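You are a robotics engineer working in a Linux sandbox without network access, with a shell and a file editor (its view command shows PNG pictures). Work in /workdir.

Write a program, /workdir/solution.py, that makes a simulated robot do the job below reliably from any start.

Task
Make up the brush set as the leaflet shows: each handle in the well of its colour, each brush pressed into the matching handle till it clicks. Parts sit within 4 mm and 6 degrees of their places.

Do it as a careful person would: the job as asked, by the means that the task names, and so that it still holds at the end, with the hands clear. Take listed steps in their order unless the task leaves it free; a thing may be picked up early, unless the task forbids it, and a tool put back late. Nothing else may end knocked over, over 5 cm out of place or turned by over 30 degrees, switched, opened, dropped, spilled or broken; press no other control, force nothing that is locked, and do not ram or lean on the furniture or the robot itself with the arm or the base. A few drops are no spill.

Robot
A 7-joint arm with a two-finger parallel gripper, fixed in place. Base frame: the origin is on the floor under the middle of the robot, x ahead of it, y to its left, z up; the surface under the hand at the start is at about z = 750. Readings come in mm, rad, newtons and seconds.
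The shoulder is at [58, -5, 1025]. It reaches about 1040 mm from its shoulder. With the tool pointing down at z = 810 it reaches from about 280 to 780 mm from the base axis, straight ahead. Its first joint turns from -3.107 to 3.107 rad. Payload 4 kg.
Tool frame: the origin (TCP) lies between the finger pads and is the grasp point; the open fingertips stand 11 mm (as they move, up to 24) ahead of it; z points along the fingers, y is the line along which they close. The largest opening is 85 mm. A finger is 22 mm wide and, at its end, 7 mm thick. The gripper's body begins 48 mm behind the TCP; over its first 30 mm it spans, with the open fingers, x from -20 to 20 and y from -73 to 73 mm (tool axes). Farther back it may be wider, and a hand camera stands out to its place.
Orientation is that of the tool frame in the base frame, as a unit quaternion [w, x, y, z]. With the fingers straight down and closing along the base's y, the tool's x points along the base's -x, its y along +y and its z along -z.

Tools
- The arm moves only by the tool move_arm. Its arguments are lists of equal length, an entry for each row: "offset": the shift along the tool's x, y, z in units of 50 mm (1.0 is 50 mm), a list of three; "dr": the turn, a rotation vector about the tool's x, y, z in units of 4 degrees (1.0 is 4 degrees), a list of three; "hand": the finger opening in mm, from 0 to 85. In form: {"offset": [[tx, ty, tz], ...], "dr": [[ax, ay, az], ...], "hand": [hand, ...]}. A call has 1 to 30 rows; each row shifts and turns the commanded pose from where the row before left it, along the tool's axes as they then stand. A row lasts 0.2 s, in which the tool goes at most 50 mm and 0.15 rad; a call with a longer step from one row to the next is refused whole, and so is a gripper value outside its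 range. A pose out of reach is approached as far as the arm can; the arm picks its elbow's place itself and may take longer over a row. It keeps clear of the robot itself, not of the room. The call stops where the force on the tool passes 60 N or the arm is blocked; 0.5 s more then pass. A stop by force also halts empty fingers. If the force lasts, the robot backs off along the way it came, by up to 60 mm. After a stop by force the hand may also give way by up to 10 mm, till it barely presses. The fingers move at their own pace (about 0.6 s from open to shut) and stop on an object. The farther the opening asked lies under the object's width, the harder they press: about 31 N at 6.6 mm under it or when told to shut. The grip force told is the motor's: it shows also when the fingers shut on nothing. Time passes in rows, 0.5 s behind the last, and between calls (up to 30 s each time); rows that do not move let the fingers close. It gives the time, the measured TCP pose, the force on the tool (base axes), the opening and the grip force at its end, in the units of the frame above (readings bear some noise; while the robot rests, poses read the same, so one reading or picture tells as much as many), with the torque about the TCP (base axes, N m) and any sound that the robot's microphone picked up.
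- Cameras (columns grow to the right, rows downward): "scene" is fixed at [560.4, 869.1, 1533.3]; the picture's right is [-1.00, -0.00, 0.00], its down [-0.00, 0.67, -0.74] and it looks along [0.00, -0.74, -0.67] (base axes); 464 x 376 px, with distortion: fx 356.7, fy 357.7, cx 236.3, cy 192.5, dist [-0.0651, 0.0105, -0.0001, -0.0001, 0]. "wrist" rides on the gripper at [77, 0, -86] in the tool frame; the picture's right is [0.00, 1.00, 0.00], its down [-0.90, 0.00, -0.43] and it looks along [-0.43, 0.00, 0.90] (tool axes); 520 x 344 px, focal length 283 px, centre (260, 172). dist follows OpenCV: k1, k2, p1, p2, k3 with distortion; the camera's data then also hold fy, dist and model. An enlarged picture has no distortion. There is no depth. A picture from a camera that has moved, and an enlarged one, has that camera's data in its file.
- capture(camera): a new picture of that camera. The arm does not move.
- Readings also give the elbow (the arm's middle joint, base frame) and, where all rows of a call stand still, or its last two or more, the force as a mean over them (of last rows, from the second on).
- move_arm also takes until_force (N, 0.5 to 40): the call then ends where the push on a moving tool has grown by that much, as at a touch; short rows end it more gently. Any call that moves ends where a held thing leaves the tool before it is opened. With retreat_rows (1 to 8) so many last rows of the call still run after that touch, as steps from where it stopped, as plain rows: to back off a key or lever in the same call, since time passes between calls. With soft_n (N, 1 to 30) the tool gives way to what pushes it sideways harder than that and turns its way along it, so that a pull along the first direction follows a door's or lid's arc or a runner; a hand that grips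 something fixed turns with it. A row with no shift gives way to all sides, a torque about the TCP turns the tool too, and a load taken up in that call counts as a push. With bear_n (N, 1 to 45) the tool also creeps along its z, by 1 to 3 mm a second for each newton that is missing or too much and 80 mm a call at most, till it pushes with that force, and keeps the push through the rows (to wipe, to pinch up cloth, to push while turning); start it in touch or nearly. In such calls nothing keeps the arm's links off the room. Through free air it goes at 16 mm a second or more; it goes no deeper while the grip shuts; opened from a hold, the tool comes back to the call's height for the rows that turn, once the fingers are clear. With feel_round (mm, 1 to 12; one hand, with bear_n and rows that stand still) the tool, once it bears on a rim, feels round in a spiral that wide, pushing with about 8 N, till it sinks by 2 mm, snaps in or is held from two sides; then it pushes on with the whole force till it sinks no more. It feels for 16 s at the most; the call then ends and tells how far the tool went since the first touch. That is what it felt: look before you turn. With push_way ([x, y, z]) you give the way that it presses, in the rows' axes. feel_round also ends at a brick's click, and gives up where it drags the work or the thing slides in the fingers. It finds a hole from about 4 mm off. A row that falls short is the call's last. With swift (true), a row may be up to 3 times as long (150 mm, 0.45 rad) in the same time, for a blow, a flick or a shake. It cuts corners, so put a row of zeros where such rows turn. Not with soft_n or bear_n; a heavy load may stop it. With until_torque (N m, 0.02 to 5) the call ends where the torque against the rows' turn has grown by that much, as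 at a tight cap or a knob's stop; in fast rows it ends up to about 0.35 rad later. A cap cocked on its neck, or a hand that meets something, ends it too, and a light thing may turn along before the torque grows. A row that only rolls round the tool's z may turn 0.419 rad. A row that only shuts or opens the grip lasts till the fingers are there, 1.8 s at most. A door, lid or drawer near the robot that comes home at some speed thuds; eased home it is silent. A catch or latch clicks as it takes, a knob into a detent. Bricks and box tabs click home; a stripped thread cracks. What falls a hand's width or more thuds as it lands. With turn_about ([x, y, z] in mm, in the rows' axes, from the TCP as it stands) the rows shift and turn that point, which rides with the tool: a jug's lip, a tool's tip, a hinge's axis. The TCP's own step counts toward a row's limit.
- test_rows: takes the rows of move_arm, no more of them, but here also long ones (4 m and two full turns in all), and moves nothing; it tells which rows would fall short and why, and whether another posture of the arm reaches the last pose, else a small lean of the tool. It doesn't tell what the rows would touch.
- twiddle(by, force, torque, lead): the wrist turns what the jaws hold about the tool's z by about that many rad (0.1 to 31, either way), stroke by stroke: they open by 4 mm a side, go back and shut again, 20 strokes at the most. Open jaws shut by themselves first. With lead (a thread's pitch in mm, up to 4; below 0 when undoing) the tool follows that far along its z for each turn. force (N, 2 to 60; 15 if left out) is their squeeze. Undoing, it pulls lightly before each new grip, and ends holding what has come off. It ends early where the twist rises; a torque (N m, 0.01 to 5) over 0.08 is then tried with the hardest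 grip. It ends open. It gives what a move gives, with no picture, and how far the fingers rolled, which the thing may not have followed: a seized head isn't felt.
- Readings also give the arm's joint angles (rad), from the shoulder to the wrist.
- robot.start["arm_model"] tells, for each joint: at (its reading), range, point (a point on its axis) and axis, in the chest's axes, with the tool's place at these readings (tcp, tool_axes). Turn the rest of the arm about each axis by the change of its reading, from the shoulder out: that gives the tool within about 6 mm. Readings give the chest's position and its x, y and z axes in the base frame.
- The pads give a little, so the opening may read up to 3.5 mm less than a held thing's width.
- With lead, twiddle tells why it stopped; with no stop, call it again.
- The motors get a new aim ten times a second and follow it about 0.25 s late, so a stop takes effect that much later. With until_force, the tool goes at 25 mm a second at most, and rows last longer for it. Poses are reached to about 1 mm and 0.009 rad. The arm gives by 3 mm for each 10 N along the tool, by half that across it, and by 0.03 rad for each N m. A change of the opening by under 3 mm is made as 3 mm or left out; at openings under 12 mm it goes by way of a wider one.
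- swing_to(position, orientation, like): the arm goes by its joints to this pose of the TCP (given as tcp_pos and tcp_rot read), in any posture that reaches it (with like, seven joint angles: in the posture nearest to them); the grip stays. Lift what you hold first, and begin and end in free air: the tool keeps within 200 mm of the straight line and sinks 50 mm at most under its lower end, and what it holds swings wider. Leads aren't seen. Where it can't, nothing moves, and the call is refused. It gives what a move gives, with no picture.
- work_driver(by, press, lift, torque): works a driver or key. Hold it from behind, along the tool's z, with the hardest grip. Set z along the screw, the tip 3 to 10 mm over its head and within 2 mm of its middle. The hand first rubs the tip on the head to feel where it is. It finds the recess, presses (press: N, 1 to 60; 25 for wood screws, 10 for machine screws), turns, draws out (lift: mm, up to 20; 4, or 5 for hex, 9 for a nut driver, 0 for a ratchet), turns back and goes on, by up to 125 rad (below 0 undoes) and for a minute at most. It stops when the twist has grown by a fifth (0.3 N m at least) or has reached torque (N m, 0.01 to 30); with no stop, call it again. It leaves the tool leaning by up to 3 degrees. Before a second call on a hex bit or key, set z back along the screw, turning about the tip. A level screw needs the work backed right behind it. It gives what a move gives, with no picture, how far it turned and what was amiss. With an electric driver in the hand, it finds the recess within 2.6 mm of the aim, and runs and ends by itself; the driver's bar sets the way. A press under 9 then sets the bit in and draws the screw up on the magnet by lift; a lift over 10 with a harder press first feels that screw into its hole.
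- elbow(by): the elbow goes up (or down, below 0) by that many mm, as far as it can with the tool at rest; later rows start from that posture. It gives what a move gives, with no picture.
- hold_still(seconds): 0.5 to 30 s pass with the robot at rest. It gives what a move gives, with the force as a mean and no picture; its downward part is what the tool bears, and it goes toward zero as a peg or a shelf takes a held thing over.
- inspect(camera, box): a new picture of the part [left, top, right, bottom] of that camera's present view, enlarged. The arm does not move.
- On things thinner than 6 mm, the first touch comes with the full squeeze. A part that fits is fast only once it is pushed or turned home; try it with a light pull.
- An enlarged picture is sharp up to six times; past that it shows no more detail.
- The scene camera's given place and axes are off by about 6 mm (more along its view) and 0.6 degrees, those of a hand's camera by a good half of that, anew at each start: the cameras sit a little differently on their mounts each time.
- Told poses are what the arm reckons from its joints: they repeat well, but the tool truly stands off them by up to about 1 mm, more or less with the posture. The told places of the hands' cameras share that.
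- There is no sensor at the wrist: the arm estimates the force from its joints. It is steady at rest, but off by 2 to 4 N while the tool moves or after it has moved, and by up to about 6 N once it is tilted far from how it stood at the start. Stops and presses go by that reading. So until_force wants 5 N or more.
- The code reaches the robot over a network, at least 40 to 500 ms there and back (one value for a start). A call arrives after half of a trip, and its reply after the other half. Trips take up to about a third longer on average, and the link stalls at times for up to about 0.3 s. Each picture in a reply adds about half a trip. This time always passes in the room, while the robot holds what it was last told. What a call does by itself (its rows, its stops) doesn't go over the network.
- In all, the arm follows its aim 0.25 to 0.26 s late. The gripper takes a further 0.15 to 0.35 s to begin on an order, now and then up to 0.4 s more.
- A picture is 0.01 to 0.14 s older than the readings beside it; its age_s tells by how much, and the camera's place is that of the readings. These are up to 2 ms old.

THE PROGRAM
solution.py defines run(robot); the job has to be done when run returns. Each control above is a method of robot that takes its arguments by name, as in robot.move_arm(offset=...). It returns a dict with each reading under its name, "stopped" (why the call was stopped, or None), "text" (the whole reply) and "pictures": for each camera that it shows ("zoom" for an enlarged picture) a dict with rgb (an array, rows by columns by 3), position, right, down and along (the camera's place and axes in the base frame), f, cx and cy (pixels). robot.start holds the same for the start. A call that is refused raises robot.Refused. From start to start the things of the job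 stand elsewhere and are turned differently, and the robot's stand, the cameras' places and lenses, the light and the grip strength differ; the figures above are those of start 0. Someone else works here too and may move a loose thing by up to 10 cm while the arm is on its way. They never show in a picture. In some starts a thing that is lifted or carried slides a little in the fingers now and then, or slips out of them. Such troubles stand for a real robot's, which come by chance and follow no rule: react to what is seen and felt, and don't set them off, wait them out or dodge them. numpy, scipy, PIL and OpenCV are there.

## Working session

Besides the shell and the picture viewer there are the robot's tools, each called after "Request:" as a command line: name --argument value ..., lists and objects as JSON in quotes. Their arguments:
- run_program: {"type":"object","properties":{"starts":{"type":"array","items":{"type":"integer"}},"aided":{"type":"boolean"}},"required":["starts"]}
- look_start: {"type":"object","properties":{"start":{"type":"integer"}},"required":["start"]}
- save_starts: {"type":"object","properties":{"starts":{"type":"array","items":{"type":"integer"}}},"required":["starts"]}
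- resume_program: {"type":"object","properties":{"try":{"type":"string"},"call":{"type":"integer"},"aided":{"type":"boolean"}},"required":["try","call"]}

Start 0 reads:
t: 0.0
tcp_pos: [447.2, 110.0, 1117.8]
tcp_rot: [0.001, 0.0, 1.0, 0.001]
contact_force: [0.0, 0.0, 0.0]
torque: [0.0, 0.0, 0.0]
opening: 85.0
finger_force: 0.1
joint angles: [-0.457, 0.382, -1.103, 1.365, 0.339, 1.593, 2.536]
elbow: [192.0, -75.0, 1416.8]
chest position: [-0.0, -0.1, 1024.8]
chest axes: [[1.0, 0.0, 0.0], [0.0, 1.0, 0.0], [0.0, 0.0, 1.0]]
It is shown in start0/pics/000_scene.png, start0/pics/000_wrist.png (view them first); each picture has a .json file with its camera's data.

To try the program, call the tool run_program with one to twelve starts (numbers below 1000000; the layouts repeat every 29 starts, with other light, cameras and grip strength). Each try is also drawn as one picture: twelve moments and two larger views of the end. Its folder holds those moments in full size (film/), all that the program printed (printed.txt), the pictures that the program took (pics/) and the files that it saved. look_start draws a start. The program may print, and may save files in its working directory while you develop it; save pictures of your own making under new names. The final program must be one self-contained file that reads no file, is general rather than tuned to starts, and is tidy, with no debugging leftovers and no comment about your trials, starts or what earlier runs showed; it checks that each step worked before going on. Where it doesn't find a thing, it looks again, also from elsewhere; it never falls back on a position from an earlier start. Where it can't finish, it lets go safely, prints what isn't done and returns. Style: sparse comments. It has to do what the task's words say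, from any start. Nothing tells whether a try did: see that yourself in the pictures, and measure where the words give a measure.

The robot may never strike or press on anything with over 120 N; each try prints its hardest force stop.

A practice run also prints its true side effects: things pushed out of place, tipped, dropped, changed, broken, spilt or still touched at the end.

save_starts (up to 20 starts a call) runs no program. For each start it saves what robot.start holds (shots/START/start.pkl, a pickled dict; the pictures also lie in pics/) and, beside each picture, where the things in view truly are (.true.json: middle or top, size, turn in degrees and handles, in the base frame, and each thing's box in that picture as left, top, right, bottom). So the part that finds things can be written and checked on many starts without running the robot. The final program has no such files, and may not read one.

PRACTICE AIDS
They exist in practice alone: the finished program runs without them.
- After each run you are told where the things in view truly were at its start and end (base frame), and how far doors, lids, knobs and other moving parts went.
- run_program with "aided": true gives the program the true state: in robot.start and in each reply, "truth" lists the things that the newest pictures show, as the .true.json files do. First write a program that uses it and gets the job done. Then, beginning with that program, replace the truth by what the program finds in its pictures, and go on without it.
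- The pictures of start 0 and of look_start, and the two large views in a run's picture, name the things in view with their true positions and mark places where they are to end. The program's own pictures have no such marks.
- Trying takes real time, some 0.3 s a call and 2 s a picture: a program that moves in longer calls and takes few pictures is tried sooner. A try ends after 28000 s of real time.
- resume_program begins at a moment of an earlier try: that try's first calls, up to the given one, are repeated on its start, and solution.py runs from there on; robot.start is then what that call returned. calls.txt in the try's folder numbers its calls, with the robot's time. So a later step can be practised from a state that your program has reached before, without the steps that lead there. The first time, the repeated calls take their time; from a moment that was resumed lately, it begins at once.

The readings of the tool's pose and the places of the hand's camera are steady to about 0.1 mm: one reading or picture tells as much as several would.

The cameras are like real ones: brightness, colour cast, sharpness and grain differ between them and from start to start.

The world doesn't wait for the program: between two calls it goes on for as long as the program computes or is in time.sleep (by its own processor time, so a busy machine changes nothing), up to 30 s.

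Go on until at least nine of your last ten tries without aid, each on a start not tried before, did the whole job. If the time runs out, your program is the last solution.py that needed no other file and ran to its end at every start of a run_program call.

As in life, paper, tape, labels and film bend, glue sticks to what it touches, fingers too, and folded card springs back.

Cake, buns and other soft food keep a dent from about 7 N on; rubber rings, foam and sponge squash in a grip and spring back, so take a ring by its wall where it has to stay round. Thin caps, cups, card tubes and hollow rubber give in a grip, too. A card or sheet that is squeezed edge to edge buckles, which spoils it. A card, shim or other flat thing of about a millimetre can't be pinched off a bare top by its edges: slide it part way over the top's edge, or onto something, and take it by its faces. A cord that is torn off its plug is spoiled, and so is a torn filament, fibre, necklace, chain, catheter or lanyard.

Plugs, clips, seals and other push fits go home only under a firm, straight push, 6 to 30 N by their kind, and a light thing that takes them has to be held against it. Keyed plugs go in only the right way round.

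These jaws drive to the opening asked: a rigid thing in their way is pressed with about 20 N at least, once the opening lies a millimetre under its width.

```bash
cd /workdir; ls -laR . | head -50; cat start0/pics/*.json; nproc; free -g; python3 -c "import numpy, scipy, cv2, PIL; print(numpy.__version__, scipy.__version__, cv2.__version__, PIL.__version__)"
```

```text
.:
total 16
drwxr-xr-x  4 agent agent 4096 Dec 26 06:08 .
drwxr-xr-x 22 root  root  4096 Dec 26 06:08 ..
drwxr-xr-x  2 agent agent 4096 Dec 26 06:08 pics
drwxr-xr-x  3 agent agent 4096 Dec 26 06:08 start0

./pics:
total 8
drwxr-xr-x 2 agent agent 4096 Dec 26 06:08 .
drwxr-xr-x 4 agent agent 4096 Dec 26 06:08 ..

./start0:
total 12
drwxr-xr-x 3 agent agent 4096 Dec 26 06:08 .
drwxr-xr-x 4 agent agent 4096 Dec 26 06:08 ..
drwxr-xr-x 2 agent agent 4096 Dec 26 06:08 pics

./start0/pics:
total 540
drwxr-xr-x 2 agent agent   4096 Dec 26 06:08 .
drwxr-xr-x 3 agent agent   4096 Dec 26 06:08 ..
-rw-r--r-- 1 agent agent    272 Jan  1  1970 000_scene.json
-rw-r--r-- 1 agent agent 251524 Jan  1  1970 000_scene.png
-rw-r--r-- 1 agent agent    190 Jan  1  1970 000_wrist.json
-rw-r--r-- 1 agent agent 281914 Jan  1  1970 000_wrist.png
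{"position": [560.4, 869.1, 1533.3], "right": [-1.0, -0.0003, 0.0], "down": [-0.0002, 0.671, -0.7415], "along": [0.0002, -0.7415, -0.671], "f": 356.7, "cx": 236.3, "cy": 192.5, "fy": 357.7, "dist": [-0.0651, 0.0105, -0.0001, -0.0001, 0], "model": "radial", "age_s": 0.045}{"position": [370.4, 109.7, 1203.5], "right": [0.0, 1.0, 0.0014], "down": [0.9027, -0.0006, 0.4302], "along": [0.4302, 0.0011, -0.9027], "f": 283.1, "cx": 260.0, "cy": 172.0, "age_s": 0.032}2
               total        used        free      shared  buff/cache   available
Mem:               3           0           3           0           0           3
Swap:              0           0           0
2.3.5 1.16.1 4.12.0 12.3.0
```

View /workdir/start0/pics/000_scene.png

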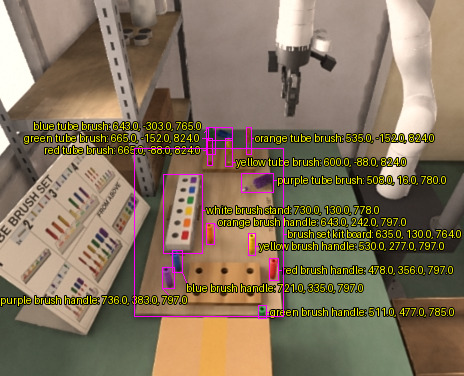

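View /workdir/start0/pics/000_wrist.png

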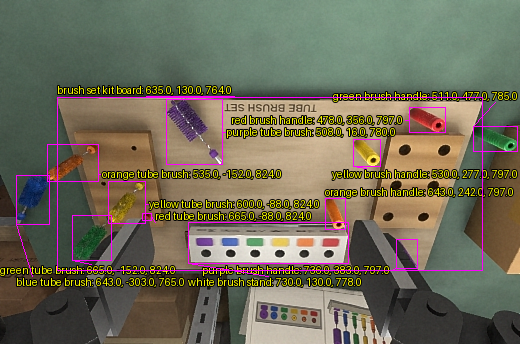

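Request:
save_starts --starts '[0,1,2,3,4,5,6,7,8,9,10,11,12,13,14,15,16,17,18,19]'

```text
shots/0: start.pkl, pics/000_scene.true.json, pics/000_wrist.true.json
shots/1: start.pkl, pics/000_scene.true.json, pics/000_wrist.true.json
shots/2: start.pkl, pics/000_scene.true.json, pics/000_wrist.true.json
shots/3: start.pkl, pics/000_scene.true.json, pics/000_wrist.true.json
shots/4: start.pkl, pics/000_scene.true.json, pics/000_wrist.true.json
shots/5: start.pkl, pics/000_scene.true.json, pics/000_wrist.true.json
shots/6: start.pkl, pics/000_scene.true.json, pics/000_wrist.true.json
shots/7: start.pkl, pics/000_scene.true.json, pics/000_wrist.true.json
shots/8: start.pkl, pics/000_scene.true.json, pics/000_wrist.true.json
shots/9: start.pkl, pics/000_scene.true.json, pics/000_wrist.true.json
shots/10: start.pkl, pics/000_scene.true.json, pics/000_wrist.true.json
shots/11: start.pkl, pics/000_scene.true.json, pics/000_wrist.true.json
shots/12: start.pkl, pics/000_scene.true.json, pics/000_wrist.true.json
shots/13: start.pkl, pics/000_scene.true.json, pics/000_wrist.true.json
shots/14: start.pkl, pics/000_scene.true.json, pics/000_wrist.true.json
shots/15: start.pkl, pics/000_scene.true.json, pics/000_wrist.true.json
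shots/16: start.pkl, pics/000_scene.true.json, pics/000_wrist.true.json
shots/17: start.pkl, pics/000_scene.true.json, pics/000_wrist.true.json
shots/18: start.pkl, pics/000_scene.true.json, pics/000_wrist.true.json
shots/19: start.pkl, pics/000_scene.true.json, pics/000_wrist.true.json
```

Request:
look_start --start 1

```text
t: 0.0
tcp_pos: [436.7, 183.2, 1088.6]
tcp_rot: [0.0, 0.0, 1.0, 0.0]
contact_force: [0.0, 0.0, 0.0]
torque: [0.0, 0.0, 0.0]
opening: 85.3
finger_force: 0.1
joint angles: [-0.063, 0.335, -0.737, 1.405, 0.225, 1.485, 2.477]
elbow: [193.8, -15.2, 1423.2]
chest position: [0.1, 0.1, 1024.9]
chest axes: [[1.0, 0.0, 0.0], [0.0, 1.0, 0.0], [0.0, 0.0, 1.0]]
pictures: runs/002_start1/pics/000_scene.png, runs/002_start1/pics/000_wrist.png
```

```bash
cd /workdir; ls -R shots/0; cat shots/0/pics/000_scene.true.json; echo; cat shots/0/pics/000_wrist.true.json; python3 -c "
import pickle
s=pickle.load(open('shots/0/start.pkl','rb'))
for k,v in s.items():
    if k=='pictures':
        for c,p in v.items(): print(c,{a:(b.shape if a=='rgb' else b) for a,b in p.items()})
    else: print(k,v)
"
```

```text
shots/0:
pics
start.pkl

shots/0/pics:
000_scene.json
000_scene.png
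000_scene.true.json
000_wrist.json
000_wrist.png
000_wrist.true.json
{"time_s": 0.0, "things": [{"name": "red brush handle", "centre": [478.0, 356.0, 797.0], "size": [18.0, 18.0, 70.0], "yaw": -90.0, "tilt": 0, "foot_top_z": [762.0, 832.0], "box": [269, 258, 278, 280]}, {"name": "orange brush handle", "centre": [643.0, 242.0, 797.0], "size": [18.0, 18.0, 70.0], "yaw": 18.0, "tilt": 0, "foot_top_z": [762.0, 832.0], "box": [206, 223, 214, 244]}, {"name": "yellow brush handle", "centre": [530.0, 277.0, 797.0], "size": [18.0, 18.0, 70.0], "yaw": -58.0, "tilt": 0, "foot_top_z": [762.0, 832.0], "box": [248, 233, 255, 255]}, {"name": "green brush handle", "centre": [511.0, 477.0, 785.0], "size": [18.0, 18.0, 70.0], "yaw": -112.0, "tilt": 0, "foot_top_z": [750.0, 820.0], "box": [258, 305, 266, 318]}, {"name": "blue brush handle", "centre": [721.0, 335.0, 797.0], "size": [18.0, 18.0, 70.0], "yaw": -179.0, "tilt": 0, "foot_top_z": [762.0, 832.0], "box": [172, 250, 182, 272]}, {"name": "purple brush handle", "centre": [736.0, 383.0, 797.0], "size": [18.0, 18.0, 70.0], "yaw": -43.0, "tilt": 0, "foot_top_z": [762.0, 832.0], "box": [162, 267, 174, 288]}, {"name": "red tube brush", "centre": [665.0, -88.0, 824.0], "size": [12.0, 12.0, 121.0], "yaw": 0.0, "tilt": 0, "foot_top_z": [764.0, 885.0], "box": [207, 138, 212, 165]}, {"name": "orange tube brush", "centre": [535.0, -152.0, 824.0], "size": [16.0, 16.0, 121.0], "yaw": 0.0, "tilt": 0, "foot_top_z": [764.0, 885.0], "box": [246, 127, 251, 154]}, {"name": "yellow tube brush", "centre": [600.0, -88.0, 824.0], "size": [20.0, 20.0, 121.0], "yaw": 0.0, "tilt": 0, "foot_top_z": [764.0, 885.0], "box": [225, 138, 232, 166]}, {"name": "green tube brush", "centre": [665.0, -152.0, 824.0], "size": [25.0, 25.0, 121.0], "yaw": 0.0, "tilt": 0, "foot_top_z":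 [764.0, 885.0], "box": [206, 127, 215, 154]}, {"name": "blue tube brush", "centre": [643.0, -303.0, 765.0], "size": [30.0, 30.0, 121.0], "yaw": -127.0, "tilt": 90, "foot_top_z": [745.0, 785.0], "box": [208, 127, 232, 140]}, {"name": "purple tube brush", "centre": [508.0, 16.0, 780.0], "size": [36.0, 36.0, 121.0], "yaw": -51.0, "tilt": 90, "foot_top_z": [762.0, 798.0], "box": [241, 173, 273, 192]}, {"name": "brush set kit board", "centre": [635.0, 130.0, 764.0], "size": [660.0, 350.0, 28.0], "yaw": -90.0, "tilt": 0, "foot_top_z": [750.0, 778.0], "box": [134, 148, 283, 316]}, {"name": "white brush stand", "centre": [730.0, 130.0, 778.0], "size": [300.0, 80.0, 32.0], "yaw": -90.0, "tilt": 0, "foot_top_z": [762.0, 794.0], "box": [163, 174, 202, 253]}]}
{"time_s": 0.0, "things": [{"name": "red brush handle", "centre": [478.0, 356.0, 797.0], "size": [18.0, 18.0, 70.0], "yaw": -90.0, "tilt": 0, "foot_top_z": [762.0, 832.0], "box": [409, 107, 445, 132]}, {"name": "orange brush handle", "centre": [643.0, 242.0, 797.0], "size": [18.0, 18.0, 70.0], "yaw": 18.0, "tilt": 0, "foot_top_z": [762.0, 832.0], "box": [325, 198, 345, 229]}, {"name": "yellow brush handle", "centre": [530.0, 277.0, 797.0], "size": [18.0, 18.0, 70.0], "yaw": -58.0, "tilt": 0, "foot_top_z": [762.0, 832.0], "box": [353, 139, 380, 166]}, {"name": "green brush handle", "centre": [511.0, 477.0, 785.0], "size": [18.0, 18.0, 70.0], "yaw": -112.0, "tilt": 0, "foot_top_z": [750.0, 820.0], "box": [473, 126, 517, 151]}, {"name": "blue brush handle", "centre": [721.0, 335.0, 797.0], "size": [18.0, 18.0, 70.0], "yaw": -179.0, "tilt": 0, "foot_top_z": [762.0, 832.0]}, {"name": "purple brush handle", "centre": [736.0, 383.0, 797.0], "size": [18.0, 18.0, 70.0], "yaw": -43.0, "tilt": 0, "foot_top_z": [762.0, 832.0], "box": [396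, 239, 417, 268]}, {"name": "red tube brush", "centre": [665.0, -88.0, 824.0], "size": [12.0, 12.0, 121.0], "yaw": 0.0, "tilt": 0, "foot_top_z": [764.0, 885.0], "box": [142, 213, 151, 220]}, {"name": "orange tube brush", "centre": [535.0, -152.0, 824.0], "size": [16.0, 16.0, 121.0], "yaw": 0.0, "tilt": 0, "foot_top_z": [764.0, 885.0], "box": [47, 144, 98, 181]}, {"name": "yellow tube brush", "centre": [600.0, -88.0, 824.0], "size": [20.0, 20.0, 121.0], "yaw": 0.0, "tilt": 0, "foot_top_z": [764.0, 885.0], "box": [108, 181, 145, 223]}, {"name": "green tube brush", "centre": [665.0, -152.0, 824.0], "size": [25.0, 25.0, 121.0], "yaw": 0.0, "tilt": 0, "foot_top_z": [764.0, 885.0], "box": [72, 215, 111, 260]}, {"name": "blue tube brush", "centre": [643.0, -303.0, 765.0], "size": [30.0, 30.0, 121.0], "yaw": -127.0, "tilt": 90, "foot_top_z": [745.0, 785.0], "box": [16, 175, 49, 224]}, {"name": "purple tube brush", "centre": [508.0, 16.0, 780.0], "size": [36.0, 36.0, 121.0], "yaw": -51.0, "tilt": 90, "foot_top_z": [762.0, 798.0], "box": [166, 99, 222, 164]}, {"name": "brush set kit board", "centre": [635.0, 130.0, 764.0], "size": [660.0, 350.0, 28.0], "yaw": -90.0, "tilt": 0, "foot_top_z": [750.0, 778.0], "box": [57, 97, 482, 270]}, {"name": "white brush stand", "centre": [730.0, 130.0, 778.0], "size": [300.0, 80.0, 32.0], "yaw": -90.0, "tilt": 0, "foot_top_z": [762.0, 794.0], "box": [188, 222, 348, 263]}]}stopped None
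text t: 0.0
tcp_pos: [447.2, 110.0, 1117.8]
tcp_rot: [0.001, 0.0, 1.0, 0.001]
contact_force: [0.0, 0.0, 0.0]
torque: [0.0, 0.0, 0.0]
opening: 85.0
finger_force: 0.1
joint angles: [-0.457, 0.382, -1.103, 1.365, 0.339, 1.593, 2.536]
elbow: [192.0, -75.0, 1416.8]
chest position: [-0.0, -0.1, 1024.8]
chest axes: [[1.0, 0.0, 0.0], [0.0, 1.0, 0.0], [0.0, 0.0, 1.0]]
t 0.0
tcp_pos [447.2, 110.0, 1117.8]
tcp_rot [0.001, 0.0, 1.0, 0.001]
contact_force [0.0, 0.0, 0.0]
torque [0.0, 0.0, 0.0]
opening 85.0
finger_force 0.1
joint angles [-0.457, 0.382, -1.103, 1.365, 0.339, 1.593, 2.536]
elbow [192.0, -75.0, 1416.8]
chest position [-0.0, -0.1, 1024.8]
chest axes [[1.0, 0.0, 0.0], [0.0, 1.0, 0.0], [0.0, 0.0, 1.0]]
scene {'position': array([ 560.4,  869.1, 1533.3]), 'right': array([-1.e+00, -3.e-04,  0.e+00]), 'down': array([-2.000e-04,  6.710e-01, -7.415e-01]), 'along': array([ 2.000e-04, -7.415e-01, -6.710e-01]), 'f': 356.7, 'cx': 236.3, 'cy': 192.5, 'fy': 357.7, 'dist': array([-0.0651,  0.0105, -0.0001, -0.0001,  0.    ]), 'model': 'radial', 'age_s': 0.045, 'rgb': (376, 464, 3)}
wrist {'position': array([ 370.4,  109.7, 1203.5]), 'right': array([0.    , 1.    , 0.0014]), 'down': array([ 9.027e-01, -6.000e-04,  4.302e-01]), 'along': array([ 0.4302,  0.0011, -0.9027]), 'f': 283.1, 'cx': 260.0, 'cy': 172.0, 'age_s': 0.032, 'rgb': (344, 520, 3)}
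arm_model {'at': [-0.45675, 0.3824, -1.10322, 1.3645, 0.33912, 1.59418, 2.53509], 'range': [[-3.05433, 3.05433], [-2.19911, 2.19911], [-3.05433, 3.05433], [0.03491, 2.53073], [-3.05433, 3.05433], [-2.04204, 2.04204], [-3.05433, 3.05433]], 'point': [[60.0, 0.0, -128.4], [57.6, -4.8, 0.0], [125.3, -45.2, 195.2], [192.2, -74.9, 392.5], [359.9, 48.8, 399.9], [446.8, 109.4, 402.6], [447.0, 109.8, 235.1]], 'axis': [[0.0, 0.0, 1.0], [0.441, 0.8975, 0.0], [-0.3349, 0.1646, -0.9278], [-0.5446, 0.7697, 0.3331], [-0.8212, -0.57, -0.0254], [-0.5702, 0.8215, 0.0005], [-0.0013, -0.0016, 1.0]], 'slides': [False, False, False, False, False, False, False], 'tcp': [447.1, 110.0, 93.1], 'tool_axes': [[-1.0, -0.0003, -0.0013], [-0.0003, 1.0, 0.0016], [0.0013, 0.0016, -1.0]]}
```

Request:
save_starts --starts '[20,21,22,23,24,25,26,27,28]'

```text
shots/20: start.pkl, pics/000_scene.true.json, pics/000_wrist.true.json
shots/21: start.pkl, pics/000_scene.true.json, pics/000_wrist.true.json
shots/22: start.pkl, pics/000_scene.true.json, pics/000_wrist.true.json
shots/23: start.pkl, pics/000_scene.true.json, pics/000_wrist.true.json
shots/24: start.pkl, pics/000_scene.true.json, pics/000_wrist.true.json
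shots/25: start.pkl, pics/000_scene.true.json, pics/000_wrist.true.json
shots/26: start.pkl, pics/000_scene.true.json, pics/000_wrist.true.json
shots/27: start.pkl, pics/000_scene.true.json, pics/000_wrist.true.json
shots/28: start.pkl, pics/000_scene.true.json, pics/000_wrist.true.json
```

```bash
cd /workdir; mkdir -p tmp; cat > tmp/mont.py <<'E'
import pickle, cv2, numpy as np, json
for g in range(0,29,6):
    rows=[]
    for s in range(g,min(g+6,29)):
        st=pickle.load(open(f'shots/{s}/start.pkl','rb'))
        a=st['pictures']['scene']['rgb']; b=st['pictures']['wrist']['rgb']
        im=np.zeros((400,1040,3),np.uint8)
        a=a[:400,:520];b=b[:400,:520]
        im[:a.shape[0],:a.shape[1]]=a; im[:b.shape[0],520:520+b.shape[1]]=b
        cv2.putText(im,str(s),(5,25),0,1,(255,255,0),2)
        rows.append(im)
    while len(rows)<6: rows.append(np.zeros_like(rows[0]))
    m=np.hstack([np.vstack(rows[:3]),np.vstack(rows[3:])])
    cv2.imwrite(f'tmp/m{g}.png',m[...,::-1])
for s in range(29):
    st=pickle.load(open(f'shots/{s}/start.pkl','rb'))
    T={}
    for c in('scene','wrist'):
        for t in json.load(open(f'shots/{s}/pics/000_{c}.true.json'))['things']: T[t['name']]=t
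    p=st['pictures']['scene']
    print('==',s,st['tcp_pos'],'sh',st['arm_model']['point'][1],st['chest position'],'cam',p['position'],p['rgb'].shape,p['f'],st['pictures']['wrist']['rgb'].shape,st['pictures']['wrist']['f'])
    print('  ',' | '.join(f"{n.split()[0][:3]}{'H' if 'handle' in n else 'B' if 'tube' in n else n.split()[-1]} {t['centre'][0]:.0f},{t['centre'][1]:.0f},{t['centre'][2]:.0f}" + (f" y{t['yaw']:.0f}" if t['tilt'] or 'kit' in n or 'stand' in n else '')+(f" T{t['tilt']}" if t['tilt'] else '') for n,t in T.items()))
E
python3 tmp/mont.py
```

```text
== 0 [447.2, 110.0, 1117.8] sh [57.6, -4.8, 0.0] [-0.0, -0.1, 1024.8] cam [ 560.4  869.1 1533.3] (376, 464, 3) 356.7 (344, 520, 3) 283.1
   redH 478,356,797 | oraH 643,242,797 | yelH 530,277,797 | greH 511,477,785 | bluH 721,335,797 | purH 736,383,797 | redB 665,-88,824 | oraB 535,-152,824 | yelB 600,-88,824 | greB 665,-152,824 | bluB 643,-303,765 y-127 T90 | purB 508,16,780 y-51 T90 | bruboard 635,130,764 y-90 | whistand 730,130,778 y-90
== 1 [436.7, 183.2, 1088.6] sh [59.7, -5.4, 0.0] [0.1, 0.1, 1024.9] cam [ 304.6 -774.2 1829. ] (376, 464, 3) 482.3 (344, 520, 3) 283.1
   redH 662,142,797 | oraH 743,256,797 | yelH 706,377,797 | greH 448,43,785 | bluH 539,93,797 | purH 495,59,797 | redB 665,-138,824 | oraB 535,-202,824 | yelB 600,-138,824 | greB 665,-202,824 | bluB 525,183,777 y-45 T90 | purB 724,-184,780 y25 T90 | bruboard 635,80,764 y-90 | whistand 730,80,778 y-90
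== 2 [472.0, 269.5, 1015.9] sh [62.1, -4.9, 0.0] [-0.1, 0.1, 1024.9] cam [ 155.3 -256.4 1574.4] (376, 464, 3) 441.4 (344, 520, 3) 283.1
   redH 629,195,797 | oraH 633,255,797 | yelH 548,139,797 | greH 585,169,797 | bluH 530,207,797 | purH 536,436,785 | redB 665,-138,824 | oraB 535,-202,824 | yelB 600,-138,824 | greB 665,-202,824 | bluB 513,-48,777 y8 T90 | purB 559,38,780 y3 T90 | bruboard 635,80,764 y-90 | whistand 730,80,778 y-90 | carH 610,590,805
== 3 [459.1, 23.5, 1031.6] sh [56.5, -4.1, 0.0] [0.0, 0.2, 1024.6] cam [ 365.5  676.8 1612.2] (376, 464, 3) 344.3 (344, 520, 3) 283.1
   redH 655,522,785 | oraH 438,354,785 | yelH 561,205,797 | greH 665,93,797 | bluH 517,502,797 | purH 479,501,797 | redB 665,-38,824 | oraB 535,-102,824 | yelB 600,-38,824 | greB 665,-102,824 | bluB 654,-187,767 y-154 T92 | purB 522,43,780 y-61 T90 | bruboard 635,180,764 y-90 | whistand 730,180,778 y-90
== 4 [541.4, 48.5, 1011.2] sh [57.8, -4.9, 0.0] [0.1, -0.1, 1024.8] cam [ 325.9  681.8 1554.6] (376, 464, 3) 373.0 (344, 520, 3) 283.1
   redH 622,311,797 | oraH 439,250,785 | yelH 487,274,797 | greH 703,494,785 | bluH 719,326,797 | purH 462,152,797 | redB 665,-88,824 | oraB 535,-152,824 | yelB 600,-88,824 | greB 665,-152,824 | bluB 481,50,776 y-131 T90 | purB 721,-227,768 y-95 T90 | bruboard 635,130,764 y-90 | whistand 730,130,778 y-90
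== 5 [418.6, 48.1, 1082.1] sh [55.9, -3.5, 0.0] [-0.1, 0.0, 1024.7] cam [  93.9  610.4 1582.3] (376, 464, 3) 401.7 (344, 520, 3) 283.1
   redH 553,445,785 | oraH 521,160,797 | yelH 738,384,797 | greH 437,91,785 | bluH 735,314,797 | purH 542,46,797 | redB 665,-138,824 | oraB 535,-202,824 | yelB 600,-138,824 | greB 665,-202,824 | bluB 580,-359,765 y-90 T90 | purB 458,-197,780 y-31 T90 | bruboard 635,80,764 y-90 | whistand 730,80,778 y-90
== 6 [-23.6, -374.9, 1088.2] sh [54.8, 1.2, 0.0] [-0.0, 0.0, 1025.0] cam [ 844.5 -298.3 1635.8] (376, 464, 3) 346.3 (344, 520, 3) 283.1
   redH 442,-516,797 | oraH 606,-425,759 y178 T90 | yelH 609,-618,797 | greH 470,-442,785 | bluH 421,-632,797 | purH 372,-445,785 | redB 62,-665,824 | oraB -2,-535,824 | yelB 62,-600,824 | greB -2,-665,824 | bluB 100,-500,776 y-147 T90 | purB 201,-516,780 y-27 T90
== 7 [464.1, 282.8, 1065.4] sh [62.6, -4.7, 0.0] [-0.0, -0.0, 1024.8] cam [ 228.3 -624.8 1429.3] (376, 464, 3) 437.8 (344, 520, 3) 283.1
   redH 415,248,759 y-90 T90 | oraH 649,165,797 | yelH 577,230,797 | greH 599,156,797 | bluH 615,224,797 | purH 462,331,797 | redB 665,-138,824 | oraB 535,-202,824 | yelB 600,-138,824 | greB 665,-202,824 | bluB 444,180,767 y-61 T92 | purB 420,-85,767 y-152 T90 | bruboard 635,80,764 y-90 | carH 610,590,805 | whistand 730,80,778 y-90
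== 8 [489.3, -235.5, 1070.8] sh [59.2, -5.3, 0.0] [-0.1, -0.1, 1024.8] cam [ 101.5  559.6 1563.4] (376, 464, 3) 424.6 (344, 520, 3) 283.1
   redH 481,261,797 | oraH 501,78,797 | yelH 465,172,797 | greH 598,398,797 | bluH 678,441,785 | purH 625,160,797 | redB 665,-138,824 | oraB 535,-202,824 | yelB 600,-138,824 | greB 665,-202,824 | bluB 450,-24,767 y169 T92 | purB 557,-22,780 y132 T90
== 9 [391.9, -159.0, 1107.3] sh [60.0, -5.4, 0.0] [0.2, 0.0, 1024.7] cam [ 408.5  739.  1561.4] (376, 464, 3) 367.2 (344, 520, 3) 283.1
   redH 438,323,785 | oraH 491,170,797 | yelH 722,357,797 | greH 512,75,797 | bluH 478,309,797 | purH 595,175,797 | redB 665,-138,824 | oraB 535,-202,824 | yelB 600,-138,824 | greB 665,-202,824 | bluB 726,-240,777 y-80 T90 | purB 437,-30,767 y-177 T90
== 10 [453.6, 75.3, 1082.8] sh [57.1, -4.5, 0.0] [0.0, 0.2, 1024.7] cam [ 169.6  875.5 1418.2] (376, 464, 3) 427.0 (344, 520, 3) 283.1
   redH 467,376,797 | oraH 665,287,797 | yelH 606,546,785 | greH 557,131,797 | bluH 556,254,797 | purH 510,329,797 | redB 665,-38,824 | oraB 535,-102,824 | yelB 600,-38,824 | greB 665,-102,824 | bluB 629,110,777 y36 T90 | purB 749,-20,780 y-3 T90 | bruboard 635,180,764 y-90 | whistand 730,180,778 y-90
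== 11 [469.2, -98.3, 1009.7] sh [61.6, -5.1, 0.0] [0.2, 0.0, 1024.7] cam [ 182.1  937.5 1712. ] (376, 464, 3) 482.3 (344, 520, 3) 283.1
   redH 584,-5,797 | oraH 475,329,797 | yelH 463,149,797 | greH 597,239,797 | bluH 723,273,797 | purH 504,401,797 | redB 665,-138,824 | oraB 535,-202,824 | yelB 600,-138,824 | greB 665,-202,824 | bluB 555,-289,765 y-166 T90 | purB 492,-6,780 y-61 T90 | bruboard 635,80,764 y-90 | whistand 730,80,778 y-90
== 12 [417.1, 76.2, 1113.9] sh [56.3, -3.9, 0.0] [-0.1, 0.1, 1024.9] cam [  41.6 -620.8 1982.3] (376, 464, 3) 482.3 (344, 520, 3) 283.1
   redH 640,11,797 | oraH 505,258,797 | yelH 470,347,797 | greH 497,-10,797 | bluH 466,292,797 | purH 551,230,797 | redB 665,-138,824 | oraB 535,-202,824 | yelB 600,-138,824 | greB 665,-202,824 | bluB 773,-338,765 y146 T90 | purB 520,-303,768 y-80 T90 | bruboard 635,80,764 y-90
== 13 [453.7, 75.6, 1036.9] sh [57.1, -4.5, 0.0] [0.1, 0.3, 1024.7] cam [ 500.5  700.4 1633. ] (376, 464, 3) 351.0 (344, 520, 3) 283.1
   redH 592,312,797 | oraH 761,417,797 | yelH 613,163,797 | greH 663,263,797 | bluH 658,210,797 | purH 593,480,785 | redB 715,-88,824 | oraB 585,-152,824 | yelB 650,-88,824 | greB 715,-152,824 | bluB 572,-32,776 y96 T90 | purB 760,-220,768 y-78 T90 | bruboard 685,130,764 y-90 | whistand 780,130,778 y-90
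== 14 [352.1, -311.4, 1109.7] sh [57.2, -4.6, 0.0] [0.0, -0.0, 1024.8] cam [  14.3  831.4 1801.1] (376, 464, 3) 482.3 (344, 520, 3) 283.1
   redH 659,262,797 | oraH 471,279,797 | yelH 555,439,782 y177 T47 | greH 629,215,797 | bluH 714,272,797 | purH 502,425,785 | redB 665,-138,824 | oraB 535,-202,824 | yelB 600,-138,824 | greB 665,-202,824 | bluB 635,-31,777 y76 T90 | purB 507,-259,778 y-29 T102
== 15 [435.1, -148.4, 1071.4] sh [59.6, -5.4, 0.0] [0.1, 0.0, 1024.8] cam [ 412.7  765.8 1655. ] (376, 464, 3) 382.1 (344, 520, 3) 283.1
   redH 572,94,797 | oraH 754,359,797 | yelH 493,363,797 | greH 448,181,785 | bluH 451,235,785 | purH 658,362,797 | redB 665,-38,824 | oraB 535,-102,824 | yelB 600,-38,824 | greB 665,-102,824 | bluB 735,-45,777 y-47 T90 | purB 511,159,780 y-21 T90
== 16 [457.4, -48.9, 1047.9] sh [64.7, 2.7, 0.0] [0.1, -0.2, 1024.9] cam [ 212.6  796.8 1971.7] (376, 464, 3) 482.3 (344, 520, 3) 283.1
   redH 626,471,785 | oraH 758,389,797 | yelH 487,440,797 | greH 491,131,797 | bluH 645,232,797 | purH 546,125,797 | redB 665,-88,824 | oraB 535,-152,824 | yelB 600,-88,824 | greB 665,-152,824 | bluB 534,-14,776 y76 T90 | purB 396,-53,767 y141 T90 | bruboard 635,130,764 y-90 | whistand 730,130,778 y-90
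== 17 [423.5, -178.1, 1089.7] sh [60.0, -5.4, 0.0] [0.0, -0.0, 1024.5] cam [ 396.9  872.6 1543. ] (376, 464, 3) 402.3 (344, 520, 3) 283.1
   redH 599,317,797 | oraH 561,178,797 | yelH 613,258,797 | greH 491,147,797 | bluH 517,210,797 | purH 701,385,797 | redB 665,-38,824 | oraB 535,-102,824 | yelB 600,-38,824 | greB 665,-102,824 | bluB 475,-89,776 y-17 T90 | purB 624,-161,777 y-22 T100
== 18 [455.2, -65.0, 1059.2] sh [64.7, 2.5, 0.0] [-0.1, 0.0, 1024.9] cam [ 453.6  835.4 1437.3] (376, 464, 3) 374.9 (344, 520, 3) 283.1
   redH 488,151,797 | oraH 443,79,785 | yelH 623,253,797 | greH 678,256,797 | bluH 529,166,797 | purH 744,394,797 | redB 665,-138,824 | oraB 535,-202,824 | yelB 600,-138,824 | greB 665,-202,824 | bluB 563,-55,777 y71 T90 | purB 517,-246,780 y54 T90 | bruboard 635,80,764 y-90 | whistand 730,80,778 y-90
== 19 [492.4, 54.5, 1086.0] sh [57.2, -4.6, 0.0] [-0.0, -0.1, 1024.6] cam [  51.6  616.5 1505.6] (376, 464, 3) 411.9 (344, 520, 3) 283.1
   redH 441,120,785 | oraH 510,210,797 | yelH 558,445,785 | greH 573,401,797 | bluH 627,439,783 y-104 T49 | purH 726,264,797 | redB 665,-138,824 | oraB 535,-202,824 | yelB 600,-138,824 | greB 665,-202,824 | bluB 418,-76,764 y168 T90 | purB 548,66,780 y-74 T90 | bruboard 635,80,764 y-90 | whistand 730,80,778 y-90
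== 20 [411.9, 203.9, 1100.7] sh [60.6, -5.3, 0.0] [0.1, -0.1, 1024.7] cam [ 145.6 -730.5 1725.5] (376, 464, 3) 482.3 (344, 520, 3) 283.1
   redH 727,446,759 y174 T90 | oraH 757,304,797 | yelH 543,98,797 | greH 506,399,797 | bluH 540,60,797 | purH 565,439,785 | redB 665,-138,824 | oraB 536,-207,825 y0 T6 | yelB 600,-138,824 | greB 665,-202,824 | bluB 528,-74,777 y65 T90 | purB 550,-179,795 y64 T90 | bruboard 635,80,764 y-90
== 21 [487.9, -239.0, 1019.2] sh [59.3, -5.3, 0.0] [0.0, 0.2, 1024.7] cam [ 169.7  708.5 1920.6] (376, 464, 3) 468.3 (344, 520, 3) 283.1
   redH 711,400,797 | oraH 416,372,759 y95 T90 | yelH 484,203,797 | greH 550,215,797 | bluH 666,14,797 | purH 735,267,797 | redB 665,-138,824 | oraB 535,-202,824 | yelB 600,-138,824 | greB 665,-202,824 | bluB 643,166,776 y-14 T90 | purB 428,-215,767 y-145 T90 | bruboard 635,80,764 y-90
== 22 [477.1, -260.5, 1019.1] sh [58.9, -5.3, 0.0] [0.1, 0.0, 1024.8] cam [ 175.9  534.  1596. ] (376, 464, 3) 417.3 (344, 520, 3) 283.1
   redH 521,239,797 | oraH 475,165,797 | yelH 680,436,785 | greH 581,161,797 | bluH 526,197,797 | purH 598,435,785 | redB 665,-138,824 | oraB 535,-202,824 | yelB 600,-138,824 | greB 665,-202,824 | bluB 638,9,777 y60 T90 | purB 424,-232,767 y173 T90
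== 23 [451.5, 211.1, 1038.3] sh [60.2, -5.4, 0.0] [-0.1, -0.1, 1024.7] cam [ 341.4 -445.6 1543.6] (376, 464, 3) 364.2 (344, 520, 3) 283.1
   redH 565,100,797 | oraH 555,253,797 | yelH 417,386,759 y-90 T90 | greH 606,339,797 | bluH 566,523,785 | purH 542,339,797 | redB 665,-38,824 | oraB 535,-102,824 | yelB 600,-38,824 | greB 665,-102,824 | bluB 498,-170,765 y15 T90 | purB 404,-33,767 y144 T90 | bruboard 635,180,764 y-90 | whistand 730,180,778 y-90
== 24 [342.6, 307.1, 1098.5] sh [63.9, -3.7, 0.0] [0.2, -0.1, 1024.9] cam [ 243.4 -827.7 1764.9] (376, 464, 3) 482.3 (344, 520, 3) 283.1
   redH 756,304,797 | oraH 684,420,785 | yelH 615,428,785 | greH 576,224,797 | bluH 657,248,797 | purH 474,259,797 | redB 665,-138,824 | oraB 535,-202,824 | yelB 600,-138,824 | greB 665,-202,824 | bluB 532,-269,767 y-134 T92 | purB 583,-17,780 y83 T90
== 25 [343.3, -306.0, 1019.2] sh [56.0, -3.6, 0.0] [0.0, 0.0, 1024.8] cam [-583.7   84.3 1687.3] (376, 464, 3) 482.3 (344, 520, 3) 283.1
   redH 531,-447,785 | oraH 458,-464,797 | yelH 609,-706,797 | greH 305,-556,797 | bluH 405,-603,797 | purH 367,-442,785 | redB 62,-665,824 | oraB -2,-535,824 | yelB 62,-600,824 | greB -2,-665,824 | bluB 158,-541,777 y-44 T90 | purB -26,-394,768 y-83 T90 | bruboard 280,-635,764 y180
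== 26 [411.0, 108.1, 1055.9] sh [56.8, -4.3, 0.0] [-0.0, -0.1, 1024.8] cam [ -11.5 1085.4 1623.6] (376, 464, 3) 482.3 (344, 520, 3) 283.1
   redH 503,95,797 | oraH 479,490,797 | yelH 609,246,797 | greH 751,408,797 | bluH 425,256,759 y89 T90 | purH 662,497,797 | redB 665,-38,824 | oraB 535,-102,824 | yelB 600,-38,824 | greB 665,-102,824 | bluB 642,-219,764 y99 T90 | purB 549,-186,768 y-160 T90 | bruboard 635,180,764 y-90 | whistand 730,180,778 y-90
== 27 [456.1, 168.3, 1095.1] sh [59.7, -5.4, 0.0] [0.2, 0.1, 1024.8] cam [ 179.8 -324.5 1692.2] (376, 464, 3) 428.6 (344, 520, 3) 283.1
   redH 574,425,785 | oraH 514,153,797 | yelH 738,346,797 | greH 514,14,797 | bluH 655,-14,797 | purH 523,421,785 | redB 665,-138,824 | oraB 535,-202,824 | yelB 600,-138,824 | greB 665,-202,824 | bluB 625,-291,764 y-110 T90 | purB 494,-59,779 y112 T90 | bruboard 635,80,764 y-90 | whistand 730,80,778 y-90
== 28 [380.5, -258.4, 1117.8] sh [58.4, -5.1, 0.0] [0.2, 0.1, 1024.9] cam [  81.6  846.2 1889. ] (376, 464, 3) 482.3 (344, 520, 3) 283.1
   redH 483,88,797 | oraH 713,490,782 y-151 T45 | yelH 537,489,782 y96 T46 | greH 514,15,797 | bluH 482,408,797 | purH 537,147,797 | redB 665,-88,824 | oraB 535,-152,824 | yelB 600,-88,824 | greB 665,-152,824 | bluB 675,-241,765 y-27 T90 | purB 598,-3,780 y67 T90
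```

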